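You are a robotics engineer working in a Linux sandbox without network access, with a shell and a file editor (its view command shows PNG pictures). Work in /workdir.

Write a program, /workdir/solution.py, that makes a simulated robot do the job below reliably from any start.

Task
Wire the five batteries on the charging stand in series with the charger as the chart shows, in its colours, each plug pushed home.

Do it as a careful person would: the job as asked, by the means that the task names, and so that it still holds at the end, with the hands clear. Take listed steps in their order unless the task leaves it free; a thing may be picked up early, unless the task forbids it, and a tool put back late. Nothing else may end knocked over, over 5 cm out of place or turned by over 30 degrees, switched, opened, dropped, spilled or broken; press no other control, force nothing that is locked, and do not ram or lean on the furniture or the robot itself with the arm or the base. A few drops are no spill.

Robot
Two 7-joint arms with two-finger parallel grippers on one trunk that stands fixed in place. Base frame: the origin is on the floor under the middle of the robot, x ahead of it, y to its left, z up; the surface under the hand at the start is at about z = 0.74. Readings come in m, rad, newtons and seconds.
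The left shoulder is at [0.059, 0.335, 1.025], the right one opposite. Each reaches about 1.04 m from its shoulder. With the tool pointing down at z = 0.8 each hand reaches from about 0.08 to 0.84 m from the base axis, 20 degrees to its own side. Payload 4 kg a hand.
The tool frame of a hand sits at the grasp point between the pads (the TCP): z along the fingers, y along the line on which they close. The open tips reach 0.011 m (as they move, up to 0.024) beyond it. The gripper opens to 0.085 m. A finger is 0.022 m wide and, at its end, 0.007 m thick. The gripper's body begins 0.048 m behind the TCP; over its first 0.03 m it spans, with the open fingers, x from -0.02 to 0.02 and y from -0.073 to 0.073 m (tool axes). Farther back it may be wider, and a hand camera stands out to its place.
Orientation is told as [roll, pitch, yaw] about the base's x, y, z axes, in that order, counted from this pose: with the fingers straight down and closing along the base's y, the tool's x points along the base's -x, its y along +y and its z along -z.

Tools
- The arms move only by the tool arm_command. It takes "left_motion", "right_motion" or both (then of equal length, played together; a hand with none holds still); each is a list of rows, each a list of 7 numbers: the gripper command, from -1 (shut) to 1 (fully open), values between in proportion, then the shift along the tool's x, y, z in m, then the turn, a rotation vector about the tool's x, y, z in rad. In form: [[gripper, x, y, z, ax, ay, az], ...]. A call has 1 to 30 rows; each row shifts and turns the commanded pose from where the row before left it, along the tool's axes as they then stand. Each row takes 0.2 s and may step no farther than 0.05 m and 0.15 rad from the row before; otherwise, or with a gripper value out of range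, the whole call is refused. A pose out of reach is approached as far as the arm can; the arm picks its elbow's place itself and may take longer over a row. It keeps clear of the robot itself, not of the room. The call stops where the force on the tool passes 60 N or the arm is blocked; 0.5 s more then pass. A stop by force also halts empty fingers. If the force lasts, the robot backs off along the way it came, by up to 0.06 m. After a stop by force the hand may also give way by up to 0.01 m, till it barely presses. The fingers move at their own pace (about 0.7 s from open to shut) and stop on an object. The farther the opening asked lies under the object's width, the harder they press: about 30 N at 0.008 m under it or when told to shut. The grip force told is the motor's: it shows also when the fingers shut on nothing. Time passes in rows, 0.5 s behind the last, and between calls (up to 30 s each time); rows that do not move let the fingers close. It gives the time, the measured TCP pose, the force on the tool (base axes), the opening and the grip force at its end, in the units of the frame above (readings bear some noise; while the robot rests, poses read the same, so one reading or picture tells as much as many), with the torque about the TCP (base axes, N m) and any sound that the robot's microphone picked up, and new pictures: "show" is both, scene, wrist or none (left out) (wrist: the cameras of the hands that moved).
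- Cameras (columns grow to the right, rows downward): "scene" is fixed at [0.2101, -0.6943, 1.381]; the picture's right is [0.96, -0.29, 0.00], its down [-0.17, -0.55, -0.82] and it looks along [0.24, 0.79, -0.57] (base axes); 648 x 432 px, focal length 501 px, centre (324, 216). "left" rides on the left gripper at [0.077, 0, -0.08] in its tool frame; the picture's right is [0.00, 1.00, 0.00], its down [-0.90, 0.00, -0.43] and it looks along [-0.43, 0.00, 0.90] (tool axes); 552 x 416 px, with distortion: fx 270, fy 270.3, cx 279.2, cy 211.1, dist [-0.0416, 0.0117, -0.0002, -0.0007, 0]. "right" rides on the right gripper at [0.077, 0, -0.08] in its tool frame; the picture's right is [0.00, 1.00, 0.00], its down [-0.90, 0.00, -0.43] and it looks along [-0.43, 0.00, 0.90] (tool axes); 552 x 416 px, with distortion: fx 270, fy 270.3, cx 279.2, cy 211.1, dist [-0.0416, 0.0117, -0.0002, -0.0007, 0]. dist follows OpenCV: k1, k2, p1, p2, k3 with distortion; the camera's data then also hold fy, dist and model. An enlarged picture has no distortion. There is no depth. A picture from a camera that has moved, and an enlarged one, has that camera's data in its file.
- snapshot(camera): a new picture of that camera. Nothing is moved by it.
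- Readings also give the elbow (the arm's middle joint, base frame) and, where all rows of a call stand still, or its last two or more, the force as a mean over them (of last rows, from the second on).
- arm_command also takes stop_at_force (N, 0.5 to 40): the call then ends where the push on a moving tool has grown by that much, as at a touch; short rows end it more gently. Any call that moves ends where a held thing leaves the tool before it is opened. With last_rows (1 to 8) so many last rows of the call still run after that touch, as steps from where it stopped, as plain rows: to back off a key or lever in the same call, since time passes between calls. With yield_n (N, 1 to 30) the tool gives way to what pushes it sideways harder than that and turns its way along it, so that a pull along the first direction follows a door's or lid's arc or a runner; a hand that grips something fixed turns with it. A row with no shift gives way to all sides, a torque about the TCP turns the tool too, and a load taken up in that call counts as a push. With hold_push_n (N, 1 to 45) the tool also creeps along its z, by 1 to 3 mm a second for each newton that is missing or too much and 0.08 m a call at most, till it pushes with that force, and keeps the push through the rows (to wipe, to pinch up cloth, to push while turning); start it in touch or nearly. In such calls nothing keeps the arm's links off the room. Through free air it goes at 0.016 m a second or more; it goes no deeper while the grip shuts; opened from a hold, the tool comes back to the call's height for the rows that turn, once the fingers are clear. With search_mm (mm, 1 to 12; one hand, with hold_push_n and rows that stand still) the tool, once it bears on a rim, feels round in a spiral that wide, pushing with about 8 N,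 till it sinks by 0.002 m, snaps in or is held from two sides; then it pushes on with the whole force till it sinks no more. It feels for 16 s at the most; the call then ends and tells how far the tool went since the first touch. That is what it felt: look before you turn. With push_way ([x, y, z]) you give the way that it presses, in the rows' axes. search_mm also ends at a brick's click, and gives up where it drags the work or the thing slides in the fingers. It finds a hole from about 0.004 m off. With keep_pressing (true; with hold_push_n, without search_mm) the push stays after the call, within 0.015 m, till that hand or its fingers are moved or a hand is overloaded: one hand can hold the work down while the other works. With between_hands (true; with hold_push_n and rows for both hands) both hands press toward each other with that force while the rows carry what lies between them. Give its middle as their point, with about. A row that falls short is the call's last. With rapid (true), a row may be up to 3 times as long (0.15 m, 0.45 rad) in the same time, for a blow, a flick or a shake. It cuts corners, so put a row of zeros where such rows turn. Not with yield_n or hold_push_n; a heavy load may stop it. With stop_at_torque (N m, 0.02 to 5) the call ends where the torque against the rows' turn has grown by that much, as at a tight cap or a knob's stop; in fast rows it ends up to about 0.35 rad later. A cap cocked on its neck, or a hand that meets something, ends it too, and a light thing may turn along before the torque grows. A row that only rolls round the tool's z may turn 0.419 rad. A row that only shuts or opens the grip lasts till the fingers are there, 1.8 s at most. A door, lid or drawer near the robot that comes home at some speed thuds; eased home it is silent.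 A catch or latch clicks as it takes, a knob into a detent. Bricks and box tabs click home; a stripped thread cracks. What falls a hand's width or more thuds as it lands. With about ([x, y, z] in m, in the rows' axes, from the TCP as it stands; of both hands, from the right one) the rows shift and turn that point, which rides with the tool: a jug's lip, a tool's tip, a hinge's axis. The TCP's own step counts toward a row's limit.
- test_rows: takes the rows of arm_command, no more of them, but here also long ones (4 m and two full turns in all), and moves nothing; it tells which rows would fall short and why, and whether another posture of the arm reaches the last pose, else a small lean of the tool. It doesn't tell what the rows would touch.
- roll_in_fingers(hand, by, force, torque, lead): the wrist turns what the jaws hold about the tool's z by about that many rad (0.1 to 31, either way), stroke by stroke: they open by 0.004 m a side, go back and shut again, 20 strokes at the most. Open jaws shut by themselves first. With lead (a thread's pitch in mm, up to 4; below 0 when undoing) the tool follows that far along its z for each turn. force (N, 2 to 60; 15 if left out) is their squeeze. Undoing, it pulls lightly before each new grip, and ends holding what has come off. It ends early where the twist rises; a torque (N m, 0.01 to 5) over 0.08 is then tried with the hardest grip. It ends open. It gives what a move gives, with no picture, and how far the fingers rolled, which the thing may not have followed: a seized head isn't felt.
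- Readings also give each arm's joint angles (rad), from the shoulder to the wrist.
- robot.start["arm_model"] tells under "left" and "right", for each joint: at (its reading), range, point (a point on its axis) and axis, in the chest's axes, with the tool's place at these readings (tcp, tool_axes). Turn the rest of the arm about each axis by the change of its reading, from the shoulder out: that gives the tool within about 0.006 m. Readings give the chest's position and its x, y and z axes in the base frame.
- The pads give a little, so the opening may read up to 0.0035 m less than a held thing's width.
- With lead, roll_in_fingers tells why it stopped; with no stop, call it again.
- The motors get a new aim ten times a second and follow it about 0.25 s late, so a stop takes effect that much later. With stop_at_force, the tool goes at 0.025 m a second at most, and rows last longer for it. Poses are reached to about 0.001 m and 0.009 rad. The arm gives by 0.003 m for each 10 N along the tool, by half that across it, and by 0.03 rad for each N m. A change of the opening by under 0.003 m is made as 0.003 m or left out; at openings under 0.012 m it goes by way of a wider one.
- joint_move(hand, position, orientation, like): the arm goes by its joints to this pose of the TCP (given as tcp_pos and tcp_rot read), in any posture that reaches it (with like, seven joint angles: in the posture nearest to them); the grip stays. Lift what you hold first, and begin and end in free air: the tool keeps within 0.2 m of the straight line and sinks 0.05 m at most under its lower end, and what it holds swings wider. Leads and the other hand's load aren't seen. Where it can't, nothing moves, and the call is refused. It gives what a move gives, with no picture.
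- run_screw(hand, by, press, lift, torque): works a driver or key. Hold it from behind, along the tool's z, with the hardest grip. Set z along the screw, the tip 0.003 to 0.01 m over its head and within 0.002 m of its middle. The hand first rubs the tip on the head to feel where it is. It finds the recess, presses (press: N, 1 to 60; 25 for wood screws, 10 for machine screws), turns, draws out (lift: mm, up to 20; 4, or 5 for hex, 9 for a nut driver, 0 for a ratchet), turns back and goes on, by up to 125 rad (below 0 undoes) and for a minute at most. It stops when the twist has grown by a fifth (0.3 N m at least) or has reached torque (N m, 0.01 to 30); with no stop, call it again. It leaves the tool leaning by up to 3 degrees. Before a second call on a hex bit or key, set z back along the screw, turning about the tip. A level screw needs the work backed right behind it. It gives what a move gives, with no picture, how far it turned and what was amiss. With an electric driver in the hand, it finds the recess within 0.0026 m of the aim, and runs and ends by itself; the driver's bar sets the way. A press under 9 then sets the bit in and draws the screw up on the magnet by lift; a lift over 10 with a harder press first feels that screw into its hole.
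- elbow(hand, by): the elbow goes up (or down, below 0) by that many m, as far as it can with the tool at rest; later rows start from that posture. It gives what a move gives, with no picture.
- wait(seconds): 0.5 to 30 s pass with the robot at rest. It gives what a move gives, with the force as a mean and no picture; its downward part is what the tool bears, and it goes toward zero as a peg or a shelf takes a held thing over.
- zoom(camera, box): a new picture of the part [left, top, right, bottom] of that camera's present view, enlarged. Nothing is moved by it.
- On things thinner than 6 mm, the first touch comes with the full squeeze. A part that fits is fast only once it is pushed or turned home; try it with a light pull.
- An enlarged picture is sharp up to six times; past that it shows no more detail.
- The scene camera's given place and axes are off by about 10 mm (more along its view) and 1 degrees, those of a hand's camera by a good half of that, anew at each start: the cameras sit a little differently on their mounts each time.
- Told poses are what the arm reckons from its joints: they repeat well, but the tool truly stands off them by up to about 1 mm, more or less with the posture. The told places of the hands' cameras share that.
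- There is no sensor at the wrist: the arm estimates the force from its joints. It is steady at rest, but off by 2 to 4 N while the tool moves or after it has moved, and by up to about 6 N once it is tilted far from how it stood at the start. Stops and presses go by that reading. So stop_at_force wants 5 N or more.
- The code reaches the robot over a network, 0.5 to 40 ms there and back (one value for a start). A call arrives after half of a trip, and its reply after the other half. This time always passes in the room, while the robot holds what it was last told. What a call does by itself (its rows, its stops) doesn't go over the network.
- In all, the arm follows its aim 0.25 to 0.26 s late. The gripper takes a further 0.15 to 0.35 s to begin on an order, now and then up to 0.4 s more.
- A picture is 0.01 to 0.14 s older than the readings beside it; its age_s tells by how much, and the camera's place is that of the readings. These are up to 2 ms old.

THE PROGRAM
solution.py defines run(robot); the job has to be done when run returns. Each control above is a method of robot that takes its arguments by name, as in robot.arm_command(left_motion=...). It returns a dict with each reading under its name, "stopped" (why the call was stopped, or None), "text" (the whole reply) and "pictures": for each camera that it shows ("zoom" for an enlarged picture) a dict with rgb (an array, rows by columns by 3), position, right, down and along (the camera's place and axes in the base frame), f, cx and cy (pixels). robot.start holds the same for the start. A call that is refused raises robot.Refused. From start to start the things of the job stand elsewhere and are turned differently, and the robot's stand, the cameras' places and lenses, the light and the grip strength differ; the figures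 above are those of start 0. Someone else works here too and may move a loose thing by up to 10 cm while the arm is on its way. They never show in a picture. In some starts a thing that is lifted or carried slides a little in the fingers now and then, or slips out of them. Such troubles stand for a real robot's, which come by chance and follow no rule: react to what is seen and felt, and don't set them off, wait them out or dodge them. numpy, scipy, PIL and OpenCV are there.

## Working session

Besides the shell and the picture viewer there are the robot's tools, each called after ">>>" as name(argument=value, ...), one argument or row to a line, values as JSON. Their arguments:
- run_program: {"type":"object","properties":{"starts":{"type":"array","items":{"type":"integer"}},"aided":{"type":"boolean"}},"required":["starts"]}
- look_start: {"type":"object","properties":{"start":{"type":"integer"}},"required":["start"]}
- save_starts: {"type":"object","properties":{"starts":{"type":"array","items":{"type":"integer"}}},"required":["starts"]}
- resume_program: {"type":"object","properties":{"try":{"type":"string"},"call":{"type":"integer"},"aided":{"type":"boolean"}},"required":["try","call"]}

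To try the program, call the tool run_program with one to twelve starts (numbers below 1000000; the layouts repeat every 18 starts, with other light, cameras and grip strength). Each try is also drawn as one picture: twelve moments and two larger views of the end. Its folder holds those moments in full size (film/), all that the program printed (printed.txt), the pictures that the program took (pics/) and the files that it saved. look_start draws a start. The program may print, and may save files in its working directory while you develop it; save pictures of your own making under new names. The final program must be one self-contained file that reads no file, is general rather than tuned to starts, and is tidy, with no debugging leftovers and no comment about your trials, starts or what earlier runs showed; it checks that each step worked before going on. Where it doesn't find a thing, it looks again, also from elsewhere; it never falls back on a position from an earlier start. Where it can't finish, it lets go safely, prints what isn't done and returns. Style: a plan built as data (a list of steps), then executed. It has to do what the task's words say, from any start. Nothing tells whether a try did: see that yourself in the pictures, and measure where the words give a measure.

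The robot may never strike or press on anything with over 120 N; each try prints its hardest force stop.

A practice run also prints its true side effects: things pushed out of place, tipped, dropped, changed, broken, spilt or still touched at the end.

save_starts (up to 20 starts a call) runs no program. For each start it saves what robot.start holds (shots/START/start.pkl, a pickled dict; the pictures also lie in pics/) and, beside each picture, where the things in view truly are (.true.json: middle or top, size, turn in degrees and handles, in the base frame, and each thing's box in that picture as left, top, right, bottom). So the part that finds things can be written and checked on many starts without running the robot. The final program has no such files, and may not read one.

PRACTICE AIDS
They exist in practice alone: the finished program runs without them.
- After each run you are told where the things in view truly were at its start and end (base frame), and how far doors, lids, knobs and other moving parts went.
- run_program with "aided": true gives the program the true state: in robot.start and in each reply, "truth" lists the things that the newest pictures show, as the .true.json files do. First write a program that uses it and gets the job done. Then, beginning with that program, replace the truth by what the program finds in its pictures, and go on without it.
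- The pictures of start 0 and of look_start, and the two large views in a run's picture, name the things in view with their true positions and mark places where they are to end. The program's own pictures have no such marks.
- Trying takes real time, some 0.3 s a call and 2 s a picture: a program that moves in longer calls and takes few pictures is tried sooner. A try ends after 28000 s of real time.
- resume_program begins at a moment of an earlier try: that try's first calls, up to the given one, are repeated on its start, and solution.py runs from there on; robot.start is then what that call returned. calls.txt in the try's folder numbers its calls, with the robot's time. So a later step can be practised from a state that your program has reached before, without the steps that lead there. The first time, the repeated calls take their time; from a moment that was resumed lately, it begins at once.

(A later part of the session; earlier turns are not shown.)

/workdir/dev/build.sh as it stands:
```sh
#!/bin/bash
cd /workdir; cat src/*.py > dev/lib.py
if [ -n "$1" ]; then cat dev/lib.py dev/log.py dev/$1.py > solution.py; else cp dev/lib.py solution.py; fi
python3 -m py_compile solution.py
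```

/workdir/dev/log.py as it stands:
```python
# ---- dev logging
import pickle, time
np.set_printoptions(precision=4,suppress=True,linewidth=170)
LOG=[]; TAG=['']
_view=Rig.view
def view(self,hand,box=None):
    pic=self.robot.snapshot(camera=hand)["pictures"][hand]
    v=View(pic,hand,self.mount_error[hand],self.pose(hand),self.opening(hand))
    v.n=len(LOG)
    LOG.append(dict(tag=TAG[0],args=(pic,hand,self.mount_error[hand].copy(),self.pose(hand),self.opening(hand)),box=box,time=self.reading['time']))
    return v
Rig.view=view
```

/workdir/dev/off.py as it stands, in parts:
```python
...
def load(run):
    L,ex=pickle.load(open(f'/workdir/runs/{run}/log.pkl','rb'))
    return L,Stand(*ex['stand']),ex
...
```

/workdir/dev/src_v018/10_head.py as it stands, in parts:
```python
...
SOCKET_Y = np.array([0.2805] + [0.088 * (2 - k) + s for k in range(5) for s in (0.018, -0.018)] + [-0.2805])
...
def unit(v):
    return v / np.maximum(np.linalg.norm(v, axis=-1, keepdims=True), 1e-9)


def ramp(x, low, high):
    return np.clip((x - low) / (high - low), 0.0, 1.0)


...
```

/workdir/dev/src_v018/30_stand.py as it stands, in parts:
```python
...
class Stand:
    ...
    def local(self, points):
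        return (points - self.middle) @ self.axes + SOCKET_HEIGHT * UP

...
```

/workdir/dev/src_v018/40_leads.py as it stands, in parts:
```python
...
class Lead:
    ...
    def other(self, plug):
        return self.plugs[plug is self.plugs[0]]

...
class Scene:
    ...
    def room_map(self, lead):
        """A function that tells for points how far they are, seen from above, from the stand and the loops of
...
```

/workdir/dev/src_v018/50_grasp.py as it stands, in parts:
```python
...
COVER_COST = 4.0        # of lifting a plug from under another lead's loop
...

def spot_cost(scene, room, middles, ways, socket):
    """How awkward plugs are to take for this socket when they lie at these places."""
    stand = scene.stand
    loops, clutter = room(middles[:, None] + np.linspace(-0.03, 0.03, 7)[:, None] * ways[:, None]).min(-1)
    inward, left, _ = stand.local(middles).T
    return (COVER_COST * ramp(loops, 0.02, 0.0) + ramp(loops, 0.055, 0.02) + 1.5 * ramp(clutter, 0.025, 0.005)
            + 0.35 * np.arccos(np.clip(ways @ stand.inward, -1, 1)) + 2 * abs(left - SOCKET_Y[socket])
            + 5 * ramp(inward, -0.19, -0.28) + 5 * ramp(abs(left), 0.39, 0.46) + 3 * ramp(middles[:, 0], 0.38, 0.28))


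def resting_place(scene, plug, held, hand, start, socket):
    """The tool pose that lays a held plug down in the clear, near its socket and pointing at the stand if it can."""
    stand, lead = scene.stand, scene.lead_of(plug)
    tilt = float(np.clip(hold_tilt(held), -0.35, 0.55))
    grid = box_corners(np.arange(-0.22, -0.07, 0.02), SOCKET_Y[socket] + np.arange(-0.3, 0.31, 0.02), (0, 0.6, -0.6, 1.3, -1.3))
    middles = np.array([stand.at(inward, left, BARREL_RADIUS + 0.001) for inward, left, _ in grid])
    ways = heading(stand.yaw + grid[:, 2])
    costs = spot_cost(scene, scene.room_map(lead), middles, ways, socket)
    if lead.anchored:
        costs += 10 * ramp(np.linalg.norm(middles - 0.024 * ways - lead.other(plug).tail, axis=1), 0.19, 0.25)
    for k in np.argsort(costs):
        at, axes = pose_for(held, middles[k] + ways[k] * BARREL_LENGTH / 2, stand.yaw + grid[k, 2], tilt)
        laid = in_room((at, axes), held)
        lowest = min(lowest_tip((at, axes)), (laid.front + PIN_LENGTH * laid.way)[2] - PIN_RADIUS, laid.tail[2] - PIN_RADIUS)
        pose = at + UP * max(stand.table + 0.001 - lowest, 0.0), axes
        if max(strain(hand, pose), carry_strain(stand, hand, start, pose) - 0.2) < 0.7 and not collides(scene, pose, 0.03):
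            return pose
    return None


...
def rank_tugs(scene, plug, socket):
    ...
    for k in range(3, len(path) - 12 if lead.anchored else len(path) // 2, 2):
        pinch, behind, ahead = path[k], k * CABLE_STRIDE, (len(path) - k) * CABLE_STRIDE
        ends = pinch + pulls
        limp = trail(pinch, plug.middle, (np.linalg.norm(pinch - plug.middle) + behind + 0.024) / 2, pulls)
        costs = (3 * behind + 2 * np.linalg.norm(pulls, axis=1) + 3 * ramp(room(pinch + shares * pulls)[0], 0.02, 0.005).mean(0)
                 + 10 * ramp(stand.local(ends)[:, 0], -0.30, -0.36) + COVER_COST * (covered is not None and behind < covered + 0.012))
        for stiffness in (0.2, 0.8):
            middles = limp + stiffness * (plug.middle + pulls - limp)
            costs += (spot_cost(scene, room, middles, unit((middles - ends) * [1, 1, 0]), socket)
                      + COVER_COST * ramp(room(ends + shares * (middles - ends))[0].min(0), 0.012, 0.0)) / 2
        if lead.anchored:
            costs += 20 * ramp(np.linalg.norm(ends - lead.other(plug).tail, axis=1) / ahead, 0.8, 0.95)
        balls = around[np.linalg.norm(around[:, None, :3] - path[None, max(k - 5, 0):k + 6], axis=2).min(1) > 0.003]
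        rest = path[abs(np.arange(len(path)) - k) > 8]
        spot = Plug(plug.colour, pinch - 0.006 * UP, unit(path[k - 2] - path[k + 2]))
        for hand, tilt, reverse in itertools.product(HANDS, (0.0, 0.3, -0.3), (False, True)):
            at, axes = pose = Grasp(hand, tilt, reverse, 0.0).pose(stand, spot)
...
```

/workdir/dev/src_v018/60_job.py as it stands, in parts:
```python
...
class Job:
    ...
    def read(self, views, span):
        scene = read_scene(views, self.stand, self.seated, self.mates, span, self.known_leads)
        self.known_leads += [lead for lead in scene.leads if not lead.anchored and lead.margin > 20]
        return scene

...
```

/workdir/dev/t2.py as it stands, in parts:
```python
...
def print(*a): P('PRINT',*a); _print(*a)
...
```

```bash
cd /workdir; grep -v "  mv\|again\| gap \|scene" runs/018_start22/log.txt | cut -c1-230 | head -50; echo; grep -v "  mv\|again\| gap \|scene" runs/018_start48/log.txt | cut -c1-230 | head -20
```

```text
[   5s c3 v0] JOINTMOVE left [0.333, 0.775, 1.723, 1.48, -0.777, 1.744, -3.061]
[  50s c26 v11] stand [0.5402 0.0395 0.8009] -0.0007
[  67s c39 v17] plan [('blue', (4, 6), 0.11), ('blue', (5, 7), 0.01), ('blue', (2, 3), 0.34), ('blue', (8, 10), -0.26), ('black', (9, 11), -0.19), ('red', (0, 1), 0.14)]
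[  84s c45 v20] MOVE 0.9s blu(0.489,0.148,0.746 y22 p0 s0.76) -> 6 left cov None tilt 0.30 back 0.017 w 0.024 sh 0.0000 rev 0 dir 1 cost 0.01 
[ 115s c60 v21] inserted snap True
[ 120s c66 v24] MOVE 0.2s blu(0.469,0.183,0.746 y60 p0 s0.72) -> 4 left cov None tilt 0.30 back 0.017 w 0.024 sh 0.0000 rev 0 dir 1 cost -0.02 
[ 151s c81 v25] inserted snap True
[ 156s c87 v28] TUG 2.9s blu(0.494,0.035,0.746 y1 p0 s0.68) -> 7 left cov 0.025 pinch [0.3816 0.0307 0.7641] pull [-0.0919 -0.0919  0.    ] yaw -0.01 cost 0.94
[ 191s c101 v31] MOVE 0.5s blu(0.393,0.029,0.746 y19 p0 s0.71) -> 5 left cov 0.0 tilt 0.30 back 0.017 w 0.024 sh 0.0000 rev 0 dir 1 cost 0.32 DRAW [-0.0236 -0.0084]
[ 221s c118 v32] inserted snap True
[ 227s c124 v35] MOVE 0.2s blu(0.428,-0.066,0.746 y-67 p0 s0.77) -> 7 right cov None tilt 0.30 back 0.017 w 0.024 sh 0.0000 rev 0 dir 1 cost -0.02 
[ 260s c140 v36] inserted snap True
[ 270s c147 v39] MOVE 0.3s blu(0.482,0.354,0.746 y-4 p0 s0.75) -> 3 left cov None tilt 0.30 back 0.017 w 0.024 sh 0.0000 rev 0 dir 1 cost -0.03 
[ 296s c162 v40] inserted snap True
[ 302s c168 v43] MOVE 0.2s blu(0.440,0.305,0.745 y52 p0 s0.73) -> 2 left cov None tilt 0.30 back 0.017 w 0.024 sh 0.0000 rev 0 dir 1 cost -0.05 
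[ 330s c184 v44] inserted snap True
[ 340s c191 v47] MOVE 0.4s blu(0.423,-0.202,0.747 y-5 p0 s0.82) -> 8 right cov None tilt 0.20 back 0.017 w 0.021 sh -0.0015 rev 0 dir 1 cost 0.99 
[ 367s c208 v48] inserted snap True
[ 373s c214 v51] MOVE 0.2s blu(0.419,-0.235,0.747 y-72 p0 s0.83) -> 10 right cov None tilt 0.30 back 0.017 w 0.024 sh 0.0000 rev 0 dir 1 cost -0.06 
[ 402s c231 v52] inserted snap True
[ 408s c237 v55] MOVE 1.7s bla(0.477,-0.155,0.746 y25 p0 s0.75) -> 11 right cov 0.0 tilt 0.30 back 0.017 w 0.021 sh -0.0015 rev 0 dir 1 cost 0.56 DRAW [-0.0126 -0.0216]
[ 438s c254 v56] inserted snap True
[ 440s c256 v56] JOINTMOVE right [0.309, 0.55, 1.374, 1.48, 2.601, -1.552, -0.154]
[ 440s c256 v56] PRINT The right arm stays in an awkward posture.
[ 445s c259 v56] JOINTMOVE right [0.316, 0.548, 1.379, 1.484, 2.602, -1.541, -0.155]
[ 466s c265 v59] TUG 2.1s bla(0.449,-0.115,0.746 y58 p0 s0.71) -> 9 right cov 0.0 pinch [ 0.421  -0.1602  0.7641] pull [-0.0383 -0.0924  0.    ] yaw 2.07 cost 1.14
[ 503s c279 v62] TUG 2.4s bla(0.388,-0.100,0.746 y86 p0 s0.65) -> 9 right cov 0.0 pinch [ 0.3792 -0.2012  0.7641] pull [-0.   -0.13  0.  ] yaw 1.65 cost 1.39
[ 542s c293 v65] MOVE 0.3s bla(0.375,-0.143,0.746 y84 p0 s0.77) -> 9 right cov 0.0 tilt 0.30 back 0.017 w 0.024 sh 0.0000 rev 1 dir 1 cost 0.63 DRAW [-0.0023 -0.0249]
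[ 575s c312 v66] inserted snap True
[ 586s c319 v69] TUG 2.5s red(0.395,0.157,0.746 y-7 p0 s0.64) -> 1 left cov 0.0 pinch [0.3426 0.1628 0.7641] pull [0.0651 0.1571 0.    ] yaw -0.07 cost 1.04
[ 623s c334 v72] TUG 1.3s red(0.459,0.312,0.746 y-3 p0 s0.69) -> 1 left cov None pinch [0.3865 0.3169 0.7641] pull [-0.0153 -0.037   0.    ] yaw 0.01 cost 0.51
[ 653s c348 v75] MOVE 0.6s red(0.445,0.276,0.746 y-5 p0 s0.82) -> 1 left cov None tilt 0.20 back 0.017 w 0.024 sh 0.0000 rev 0 dir 1 cost 0.04 
[ 680s c363 v76] inserted snap True
[ 685s c369 v79] MOVE 0.4s red(0.467,0.344,0.746 y50 p0 s0.77) -> 0 left cov 0.17500000000000002 tilt 0.30 back 0.017 w 0.024 sh 0.0000 rev 0 dir 1 cost 0.92 
[ 714s c384 v80] inserted snap True
[ 750s c410 v92] PRINT All twelve plugs are home, wired as the chart shows.
[ 750s c410 v92] real 950

[   3s c2 v0] JOINTMOVE right [1.815, -0.586, 1.794, 1.473, 0.569, 1.536, 1.939]
[  41s c31 v14] stand [ 0.5397 -0.1107  0.8017] -0.0005
[  59s c44 v20] plan [('blue', (4, 6), 0.02), ('blue', (5, 7), -0.04), ('blue', (2, 3), 0.3), ('blue', (8, 10), -0.24), ('black', (9, 11), -0.15), ('red', (0, 1), 0.14)]
[  78s c50 v23] MOVE 1.7s blu(0.464,-0.095,0.747 y19 p0 s0.81) -> 6 left cov None tilt 0.30 back 0.017 w 0.024 sh 0.0000 rev 0 dir 1 cost 0.01 
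[ 108s c66 v24] inserted snap True
[ 112s c72 v27] MOVE 0.2s blu(0.480,-0.020,0.747 y45 p0 s0.81) -> 4 left cov None tilt 0.30 back 0.017 w 0.024 sh 0.0000 rev 0 dir 1 cost -0.02 
[ 141s c87 v28] inserted snap True
[ 147s c93 v31] MOVE 0.6s blu(0.439,-0.170,0.747 y-4 p0 s0.83) -> 5 left cov None tilt 0.30 back 0.017 w 0.024 sh 0.0000 rev 0 dir 1 cost -0.01 
[ 174s c108 v32] inserted snap True
[ 179s c114 v35] TUG 1.8s blu(0.517,-0.133,0.747 y-3 p0 s0.65) -> 7 left cov 0.11 pinch [ 0.4636 -0.1298  0.7649] pull [-0.1201 -0.0497  0.    ] yaw -0.04 cost 14.39
[ 197s c119 v35]   ODD l err [54.7 21.5  1.2] F [ 3.7  0.2 -0.7] op 0.0029 gf 39.2 stopped in row 20 (left hand): the force on the tool changed by as muc  [0.771, 0.988, -0.393, 1.257, 0.398, 0.97, 1.951]
[ 201s c121 v35]   ODD l err [ 2.   1.6 -1.7] F [ 5.3  0.5 -3.5] op 0.0229 gf 0.3   [0.757, 0.922, -0.417, 1.227, 0.379, 1.065, 1.969]
[ 203s c122 v35]   ODD l err [  10.     6.2 -106.4] F [ 5.1  1.3 -4.6] op 0.0229 gf 1.0 stopped in row 7 (left hand): the force on the tool changed by as much  [0.735, 0.902, -0.433, 1.196, 0.368, 1.121, 1.997]
[ 204s c123 v35]   ODD l err [ 15.4   9.8 -97.2] F [ 5.1 -0.2 -5.3] op 0.0229 gf 0.2 stopped in row 5 (left hand): the force on the tool changed by as much  [0.723, 0.897, -0.438, 1.175, 0.361, 1.152, 2.009]
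[ 208s c124 v35]   ODD l err [-3.4 -1.6  1.7] F [ 0.9 -0.6  0.1] op 0.0229 gf 0.4   [0.742, 0.984, -0.41, 1.243, 0.41, 1.002, 1.972]
[ 224s c133 v38] MOVE 0.2s blu(0.465,-0.198,0.747 y-48 p0 s0.80) -> 7 left cov 0.1 tilt 0.30 back 0.017 w 0.024 sh 0.0000 rev 0 dir 1 cost 1.69 
[ 252s c149 v39] inserted snap True
[ 258s c155 v42] MOVE 0.4s blu(0.469,0.193,0.747 y37 p0 s0.78) -> 3 left cov None tilt 0.30 back 0.017 w 0.024 sh 0.0000 rev 0 dir 1 cost -0.03 
[ 284s c170 v43] inserted snap True
[ 289s c176 v46] MOVE 0.2s blu(0.421,0.152,0.747 y70 p0 s0.81) -> 2 left cov None tilt 0.30 back 0.017 w 0.024 sh 0.0000 rev 0 dir 1 cost -0.05 
```

```bash
cd /workdir; cat dev/o13.py; cat dev/o3.py; python3 dev/o3.py 018_start32 13 blue 5
```

```text
# replay choices: o13.py RUN [scene indices]
exec(open('/workdir/dev/off.py').read())
import re
run=sys.argv[1]; L,stand,ex=load(run); log=open(f'/workdir/runs/{run}/log.txt').read().split('\n')
plan=build_plan(stand)
for si in (map(int,sys.argv[2:]) if len(sys.argv)>2 else range(1,len(ex['scenes']))):
    i=[i for i,l in enumerate(log) if f' scene{si} ' in l][0]; old=log[i+1]
    m=re.search(r'\((-?[\d.]+),(-?[\d.]+).*-> (\d+)',old)
    if not m: continue
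    step=[s for s in plan if int(m[3]) in s.sockets][0]; step.near=float(m[2])-stand.middle[1]
    sc=scene_of(L,stand,ex,si)
    job=Job.__new__(Job); job.stand=stand; job.seated=ex['scenes'][si]['seated']; job.mates=ex['scenes'][si]['mates']; job.failures=[]; job.tugs=0; job.random=np.random.default_rng(0); job.hand='left'
    t=time.time(); r=job.choose(step,sc)
    print(run,si,'OLD',re.sub(r' z|tilt.*sh','',old[old.index(']')+2:])[:150])
    if r is None: print('   none'); continue
    p,k,g=r
    print('    NEW %.1fs'%(time.time()-t),p.front[:2],k,g.hand,'cov',sc.covered_to(p),*(('TUG',g.pose[0],g.pull[:2]) if isinstance(g,Tug) else ('MOVE tilt %.2f back %.3f rev %d dir %d'%(g.tilt,g.back,g.reverse,g.direct),g.draw)),'cost %.2f'%g.cost)
exec(open('/workdir/dev/off.py').read())
run,si=sys.argv[1],int(sys.argv[2])
L,stand,ex=load(run); t=time.time(); s=scene_of(L,stand,ex,si); print(time.time()-t)
extra=[]
for p in s.plugs:
    if p.socket is not None: continue
    l=s.lead_of(p)
    print(p.colour,p.front,round(np.degrees(p.yaw)),round(np.degrees(p.pitch)),round(p.score,2),l and (l.other(p).socket,round(l.margin),s.covered_to(p)))
    if l and len(sys.argv)>3 and p.colour==sys.argv[3]:
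        t=time.time(); g=rank_grasps(s,p,int(sys.argv[4])); t1=time.time(); u=rank_tugs(s,p,int(sys.argv[4]))
        print('  ',round(t1-t,1),g[:1]); 
        if u: a,b=u[0].pose; print('  ',round(time.time()-t1,1),u[0].hand,a,u[0].pull,round(u[0].cost,2)); extra.append(np.array([a,a+u[0].pull])+b[:,2]*.024)
ims=[draw(v,s.plugs,[l.path for l in s.leads],1.0) for v in s.views]
for im,v in zip(ims,s.views):
    for e in extra: q=v.project(e).astype(int); cv2.arrowedLine(im,tuple(map(int,q[0])),tuple(map(int,q[-1])),(0,0,0),1,tipLength=.1)
grid(ims,3)
7.134162664413452
red [0.5838 0.2321 0.747 ] 16 0 0.84 (None, 108, None)
red [0.5939 0.1912 0.7467] 15 0 0.82 (None, 108, None)
blue [ 0.5417 -0.2215  0.747 ] -2 0 0.78 (None, 60, None)
   0.2 [Grasp(hand='right', tilt=0.3, reverse=False, back=0.017, width=0.024, shift=0, draw=None, direct=True, cost=np.float64(0.005399999999999999))]
   2.0 right [ 0.4801 -0.2175  0.7651] [-0.04  0.    0.  ] 0.86
black [ 0.5106 -0.1117  0.7462] 5 0 0.78 (None, 108, None)
blue [ 0.5395 -0.2638  0.7471] -7 -4 0.76 (None, 60, None)
   0.3 [Grasp(hand='right', tilt=0.22661857012807526, reverse=False, back=0.017, width=0.024, shift=0, draw=None, direct=True, cost=np.float64(0.005399999999999999))]
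   1.8 right [ 0.4869 -0.2588  0.7651] [-0.04  0.    0.  ] 0.98
black [ 0.5146 -0.1532  0.7466] 4 0 0.76 (None, 108, None)
blue [ 0.5075 -0.0504  0.7466] -39 0 0.67 (7, 56, None)
   0.4 [Grasp(hand='left', tilt=0.2, reverse=False, back=0.017, width=0.026, shift=-0.004, draw=None, direct=True, cost=np.float64(9.383994885894632))]
   3.8 left [ 0.4675 -0.018   0.7651] [-0.0283 -0.0283  0.    ] 0.63
blue [0.5168 0.2997 0.7695] -1 -11 0.52 None
```

View /workdir/pics/m.png

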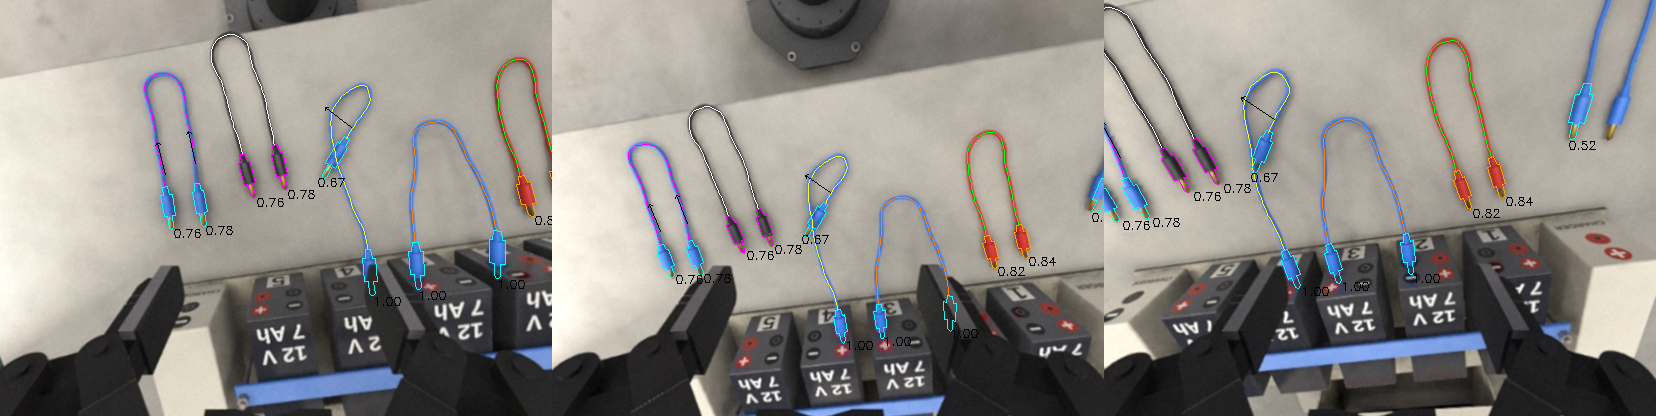

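```bash
cd /workdir; sed -n 236,262p runs/018_start22/calls.txt | cut -c1-260; python3 - <<'E'
import pickle,numpy as np
np.set_printoptions(precision=2,suppress=True,linewidth=170)
L,ex=pickle.load(open('runs/018_start22/log.pkl','rb'))
for c,h,q,e,p,s in ex['joints']:
    if 228<c<262: print(c,h,np.array(q),np.array(e),p[0],round(s,2))
E
```

```text
236 407.6 s arm_command
237 407.6 s snapshot
238 416.1 s arm_command
239 416.1 s snapshot
240 417.3 s arm_command
241 419.1 s arm_command
242 420.2 s arm_command
243 421.9 s arm_command
244 423.7 s arm_command
245 426.6 s arm_command
246 429.0 s arm_command
247 430.1 s arm_command
248 432.0 s arm_command
249 432.8 s arm_command
250 433.5 s arm_command
251 434.2 s arm_command
252 435.2 s arm_command
253 436.3 s arm_command
254 437.5 s arm_command
255 440.2 s arm_command
256 442.8 s arm_command
257 445.3 s arm_command
258 459.9 s joint_move
259 462.4 s arm_command
260 462.5 s snapshot
261 464.3 s arm_command
262 464.3 s snapshot
229 right [ 0.05  0.66 -0.58  1.96  1.03  0.56  1.78] [ 0.32 -0.32  1.36] [ 0.52 -0.15  0.82] 0.0
230 right [ 0.04  0.67 -0.58  1.95  1.02  0.57  1.79] [ 0.32 -0.32  1.36] [ 0.52 -0.15  0.82] 0.0
231 right [-0.06  0.53 -0.74  1.94  0.84  0.7   1.95] [ 0.27 -0.35  1.39] [ 0.49 -0.15  0.89] 0.0
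232 right [ 0.06  0.73 -0.89  1.29  0.34  1.49  2.1 ] [ 0.34 -0.32  1.34] [ 0.44 -0.06  0.98] 0.0
234 right [-0.38  0.3  -1.05  1.89  0.22  1.16  2.24] [ 0.17 -0.38  1.43] [ 0.34 -0.17  0.98] 0.06
236 right [-0.49  0.59 -0.93  1.54  0.34  1.45  2.52] [ 0.26 -0.45  1.38] [ 0.44 -0.28  0.98] 0.0
238 right [-0.14  0.51 -0.68  2.22  1.03  0.36  2.2 ] [ 0.26 -0.37  1.39] [ 0.44 -0.18  0.84] 0.0
240 right [ 0.07  0.62 -0.4   2.21  1.34  0.2   1.93] [ 0.3  -0.32  1.37] [ 0.45 -0.17  0.79] 0.0
241 right [ 0.21  0.66 -0.22  2.2   1.6   0.11  1.66] [ 0.31 -0.28  1.36] [ 0.46 -0.17  0.77] 0.0
242 right [ 0.21  0.65 -0.22  2.2   1.6   0.11  1.66] [ 0.31 -0.28  1.36] [ 0.46 -0.17  0.77] 0.0
243 right [ 0.06  0.65 -0.36  2.27  1.86  0.18  1.45] [ 0.31 -0.32  1.36] [ 0.45 -0.19  0.77] 0.0
244 right [ 0.48  0.52  0.21  2.29  1.8  -0.15  1.47] [ 0.25 -0.24  1.39] [ 0.44 -0.19  0.8 ] 0.0
245 right [ 0.81  0.4   0.63  2.25  2.27 -0.38  1.  ] [ 0.18 -0.21  1.41] [ 0.44 -0.19  0.85] 0.0
246 right [ 0.78  0.55  0.7   2.22  2.13 -0.33  0.73] [ 0.22 -0.18  1.38] [ 0.47 -0.24  0.82] 0.0
247 right [ 0.77  0.59  0.72  2.15  2.16 -0.39  0.7 ] [ 0.23 -0.17  1.37] [ 0.5  -0.24  0.82] 0.0
248 right [ 0.76  0.62  0.74  2.09  2.19 -0.43  0.67] [ 0.24 -0.16  1.36] [ 0.51 -0.24  0.82] 0.0
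249 right [ 0.75  0.62  0.73  2.09  2.17 -0.42  0.69] [ 0.25 -0.17  1.36] [ 0.51 -0.24  0.82] 0.0
250 right [ 0.76  0.63  0.74  2.08  2.19 -0.44  0.67] [ 0.25 -0.16  1.36] [ 0.51 -0.24  0.82] 0.0
251 right [ 0.76  0.63  0.74  2.07  2.19 -0.45  0.67] [ 0.25 -0.16  1.36] [ 0.52 -0.24  0.82] 0.0
252 right [ 0.75  0.63  0.74  2.07  2.19 -0.45  0.67] [ 0.25 -0.16  1.36] [ 0.52 -0.24  0.82] 0.0
253 right [ 0.75  0.63  0.74  2.07  2.19 -0.45  0.67] [ 0.25 -0.16  1.36] [ 0.52 -0.24  0.82] 0.0
254 right [ 0.95  0.49  0.97  2.07  2.42 -0.59  0.47] [ 0.18 -0.17  1.39] [ 0.5  -0.24  0.89] 0.0
255 right [ 0.31  0.55  1.37  1.48  2.6  -1.55 -0.15] [ 0.28 -0.27  1.38] [ 0.44 -0.54  1.06] 0.0
257 right [ 0.73  0.58  1.06  1.58  2.68 -1.53  0.24] [ 0.24 -0.18  1.37] [ 0.44 -0.28  0.98] 0.0
258 right [ 0.32  0.55  1.38  1.48  2.6  -1.54 -0.15] [ 0.28 -0.27  1.38] [ 0.44 -0.54  1.06] 0.0
260 right [-0.2   0.46 -0.41  1.55  0.09  1.41  2.77] [ 0.24 -0.37  1.4 ] [ 0.44 -0.28  0.98] 0.0
```

```bash
cd /workdir; python3 - <<'E'
p='src/50_grasp.py'; s=open(p).read()
s=s.replace('''def spot_cost(scene, room, middles, ways, socket):
    """How awkward plugs are to take for this socket when they lie at these places."""
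    stand = scene.stand
    loops, clutter = room(middles[:, None] + np.linspace(-0.03, 0.03, 7)[:, None] * ways[:, None]).min(-1)
    inward, left, _ = stand.local(middles).T
    return (COVER_COST * ramp(loops, 0.02, 0.0) + ramp(loops, 0.055, 0.02) + 1.5 * ramp(clutter, 0.025, 0.005)
''','''def spot_cost(stand, room, middles, ways, socket, anchor):
    """How awkward a plug is to take for this socket when it lies at these places.

    If its lead's other plug is in the socket `anchor`, the cable hangs over the table in front of that one.
    """
    loops, clutter = room(middles[:, None] + np.linspace(-0.03, 0.03, 7)[:, None] * ways[:, None]).min(-1)
    inward, left, _ = stand.local(middles).T
    overhung = 0.0 if anchor is None else ramp(abs(left - SOCKET_Y[anchor]), 0.065, 0.03) * ramp(inward, -0.21, -0.17)
    return (COVER_COST * ramp(loops, 0.02, 0.0) + ramp(loops, 0.055, 0.02) + 1.5 * ramp(clutter, 0.025, 0.005) + 2 * overhung
''')
s=s.replace("costs = spot_cost(scene, scene.room_map(lead), middles, ways, socket)","costs = spot_cost(stand, scene.room_map(lead), middles, ways, socket, lead.other(plug).socket)")
s=s.replace("costs += (spot_cost(scene, room, middles, unit((middles - ends) * [1, 1, 0]), socket)","costs += (spot_cost(stand, room, middles, unit((middles - ends) * [1, 1, 0]), socket, lead.other(plug).socket)")
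open(p,'w').write(s)
E
dev/build.sh t2; python3 dev/o13.py 018_start32 5 6 7 8 10 11 13 15 16 23
```

```text
018_start32 5 OLD TUG 1.8s blu(0.609,0.050,0.747 y25 p0 s0.80) -> 5 left cov 0.02 pinch [0.5263 0.0081 0.7651] pull [-0.0919 -0.0919  0.    ] yaw 0.56 cost 1.27
    NEW 3.7s [0.6088 0.0505] 5 left cov 0.02 TUG [0.5263 0.0081 0.7651] [-0.0651 -0.1571] cost 3.22
018_start32 6 OLD TUG 2.2s blu(0.549,0.038,0.747 y27 p0 s0.79) -> 5 left cov 0.0 pinch [0.4838 0.0061 0.7651] pull [-0.0707 -0.0707  0.    ] yaw 3.51 cost 1.09
    NEW 2.4s [0.5487 0.0383] 5 left cov 0.0 TUG [0.493  0.0097 0.7651] [-0.0919 -0.0919] cost 2.00
018_start32 7 OLD TUG 1.9s blu(0.492,-0.054,0.747 y-125 p0 s0.80) -> 5 left cov 0.105 pinch [0.4816 0.0154 0.7651] pull [0.04 0.   0.  ] yaw 1.30 cost 2.11
    NEW 3.0s [ 0.4921 -0.0539] 5 left cov 0.105 TUG [ 0.4812 -0.0036  0.7693] [ 0.0707 -0.0707] cost 3.23
018_start32 8 OLD TUG 1.9s blu(0.533,-0.067,0.747 y-99 p0 s0.78) -> 5 left cov 0.095 pinch [0.4899 0.0155 0.7651] pull [ 0.0268 -0.0647  0.    ] yaw 0.94 cost 1.66
    NEW 2.2s [ 0.5326 -0.0666] 5 left cov 0.095 TUG [0.4899 0.0155 0.7651] [ 0.0268 -0.0647] cost 2.49
018_start32 10 OLD TUG 2.6s blu(0.482,-0.039,0.748 y-64 p0 s0.73) -> 5 right cov None pinch [0.4536 0.0173 0.7651] pull [-0.0153 -0.037   0.    ] yaw 4.19 cost 0.98
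    NEW 3.2s [ 0.4816 -0.0389] 5 left cov None TUG [0.4536 0.0173 0.7651] [-0.0268  0.0647] cost 1.81
018_start32 11 OLD TUG 3.4s blu(0.490,-0.066,0.747 y-39 p-3 s0.75) -> 5 right cov None pinch [ 0.4336 -0.0205  0.7651] pull [0.0283 0.0283 0.    ] yaw 0.59 cost 0.99
    NEW 2.4s [ 0.4903 -0.0657] 5 left cov None TUG [ 0.4336 -0.0205  0.7651] [-0.0283  0.0283] cost 1.85
018_start32 13 OLD TUG 3.6s blu(0.508,-0.050,0.747 y-38 p0 s0.67) -> 5 right cov None pinch [ 0.4599 -0.0116  0.7651] pull [-0.0283 -0.0283  0.    ] yaw 0.78 cost 0.69
    NEW 3.6s [ 0.5075 -0.0504] 5 left cov None TUG [ 0.4675 -0.018   0.7651] [-0.0495  0.0495] cost 1.72
018_start32 15 OLD TUG 3.9s blu(0.499,-0.041,0.747 y-14 p0 s0.73) -> 5 right cov None pinch [ 0.4475 -0.0273  0.7651] pull [-0.0283 -0.0283  0.    ] yaw 3.37 cost 0.58
    NEW 3.2s [ 0.4988 -0.0405] 5 left cov None TUG [ 0.4475 -0.0273  0.7651] [-0.037  -0.0153] cost 1.45
018_start32 16 OLD TUG 4.4s blu(0.498,-0.066,0.747 y-8 p0 s0.65) -> 5 right cov None pinch [ 0.4159 -0.0559  0.7651] pull [0.   0.04 0.  ] yaw 2.89 cost 0.65
    NEW 2.8s [ 0.4976 -0.0659] 5 left cov None TUG [ 0.4452 -0.0588  0.7651] [-0.037  -0.0153] cost 1.44
018_start32 23 OLD TUG 2.0s bla(0.506,-0.104,0.747 y77 p0 s0.72) -> 9 right cov 0.0 pinch [ 0.4907 -0.1748  0.7651] pull [-0.0383 -0.0924  0.    ] yaw 1.82 cost 1.18
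    NEW 1.9s [ 0.5056 -0.104 ] 9 right cov 0.0 TUG [ 0.4907 -0.1748  0.7651] [-0.0707 -0.0707] cost 2.03
```

```bash
cd /workdir; dev/build.sh; awk 'length>120{n++} length>130{m++} END{print n,m}' solution.py; awk 'length>120{print FILENAME":"FNR": "length}' src/*.py | tr '\n' ' '; python3 - <<'E'
import ast,re,collections
src=open('solution.py').read(); t=ast.parse(src)
names=set()
for n in ast.walk(t):
    if isinstance(n,(ast.FunctionDef,ast.ClassDef)): names.add(n.name)
    if isinstance(n,ast.Name) and isinstance(n.ctx,ast.Store): names.add(n.id)
    if isinstance(n,ast.Attribute) and isinstance(n.ctx,ast.Store): names.add(n.attr)
    if isinstance(n,ast.arg): names.add(n.arg)
print([n for n in names if len(re.findall(r'\b'+n+r'\b',src))<2])
# unused locals/params per function
for f in ast.walk(t):
    if isinstance(f,ast.FunctionDef):
        st={n.id for n in ast.walk(f) if isinstance(n,ast.Name) and isinstance(n.ctx,ast.Store)}|{a.arg for a in f.args.args}
        ld={n.id for n in ast.walk(f) if isinstance(n,ast.Name) and isinstance(n.ctx,ast.Load)}
        u=st-ld-{'_','self'}
        if u: print(f.name,u)
E
python3 -m pyflakes solution.py 2>&1 | head; python3 -m black --version 2>&1 | head -1
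```

```text
52 18
src/20_rig.py:101: 127 src/30_stand.py:91: 127 src/40_leads.py:27: 134 src/40_leads.py:49: 124 src/40_leads.py:53: 123 src/40_leads.py:67: 128 src/40_leads.py:197: 136 src/40_leads.py:245: 123 src/40_leads.py:248: 130 src/40_leads.py:249: 126 src/40_leads.py:303: 126 src/40_leads.py:347: 132 src/40_leads.py:353: 134 src/40_leads.py:354: 127 src/40_leads.py:357: 138 src/40_leads.py:381: 124 src/40_leads.py:393: 122 src/40_leads.py:402: 133 src/40_leads.py:409: 124 src/40_leads.py:438: 144 src/40_leads.py:439: 137 src/50_grasp.py:60: 127 src/50_grasp.py:62: 129 src/50_grasp.py:64: 145 src/50_grasp.py:66: 128 src/50_grasp.py:106: 127 src/50_grasp.py:118: 125 src/50_grasp.py:122: 132 src/50_grasp.py:125: 124 src/50_grasp.py:138: 133 src/50_grasp.py:149: 121 src/50_grasp.py:161: 125 src/50_grasp.py:170: 128 src/50_grasp.py:179: 125 src/50_grasp.py:181: 123 src/50_grasp.py:211: 123 src/50_grasp.py:218: 128 src/50_grasp.py:219: 134 src/50_grasp.py:222: 122 src/50_grasp.py:234: 125 src/60_job.py:44: 135 src/60_job.py:86: 124 src/60_job.py:94: 125 src/60_job.py:96: 125 src/60_job.py:107: 124 src/60_job.py:113: 123 src/60_job.py:123: 135 src/60_job.py:146: 133 src/60_job.py:152: 136 src/60_job.py:159: 133 src/60_job.py:267: 136 src/60_job.py:292: 124 ['run']
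python3.13: No module named pyflakes
python3.13: No module named black
```

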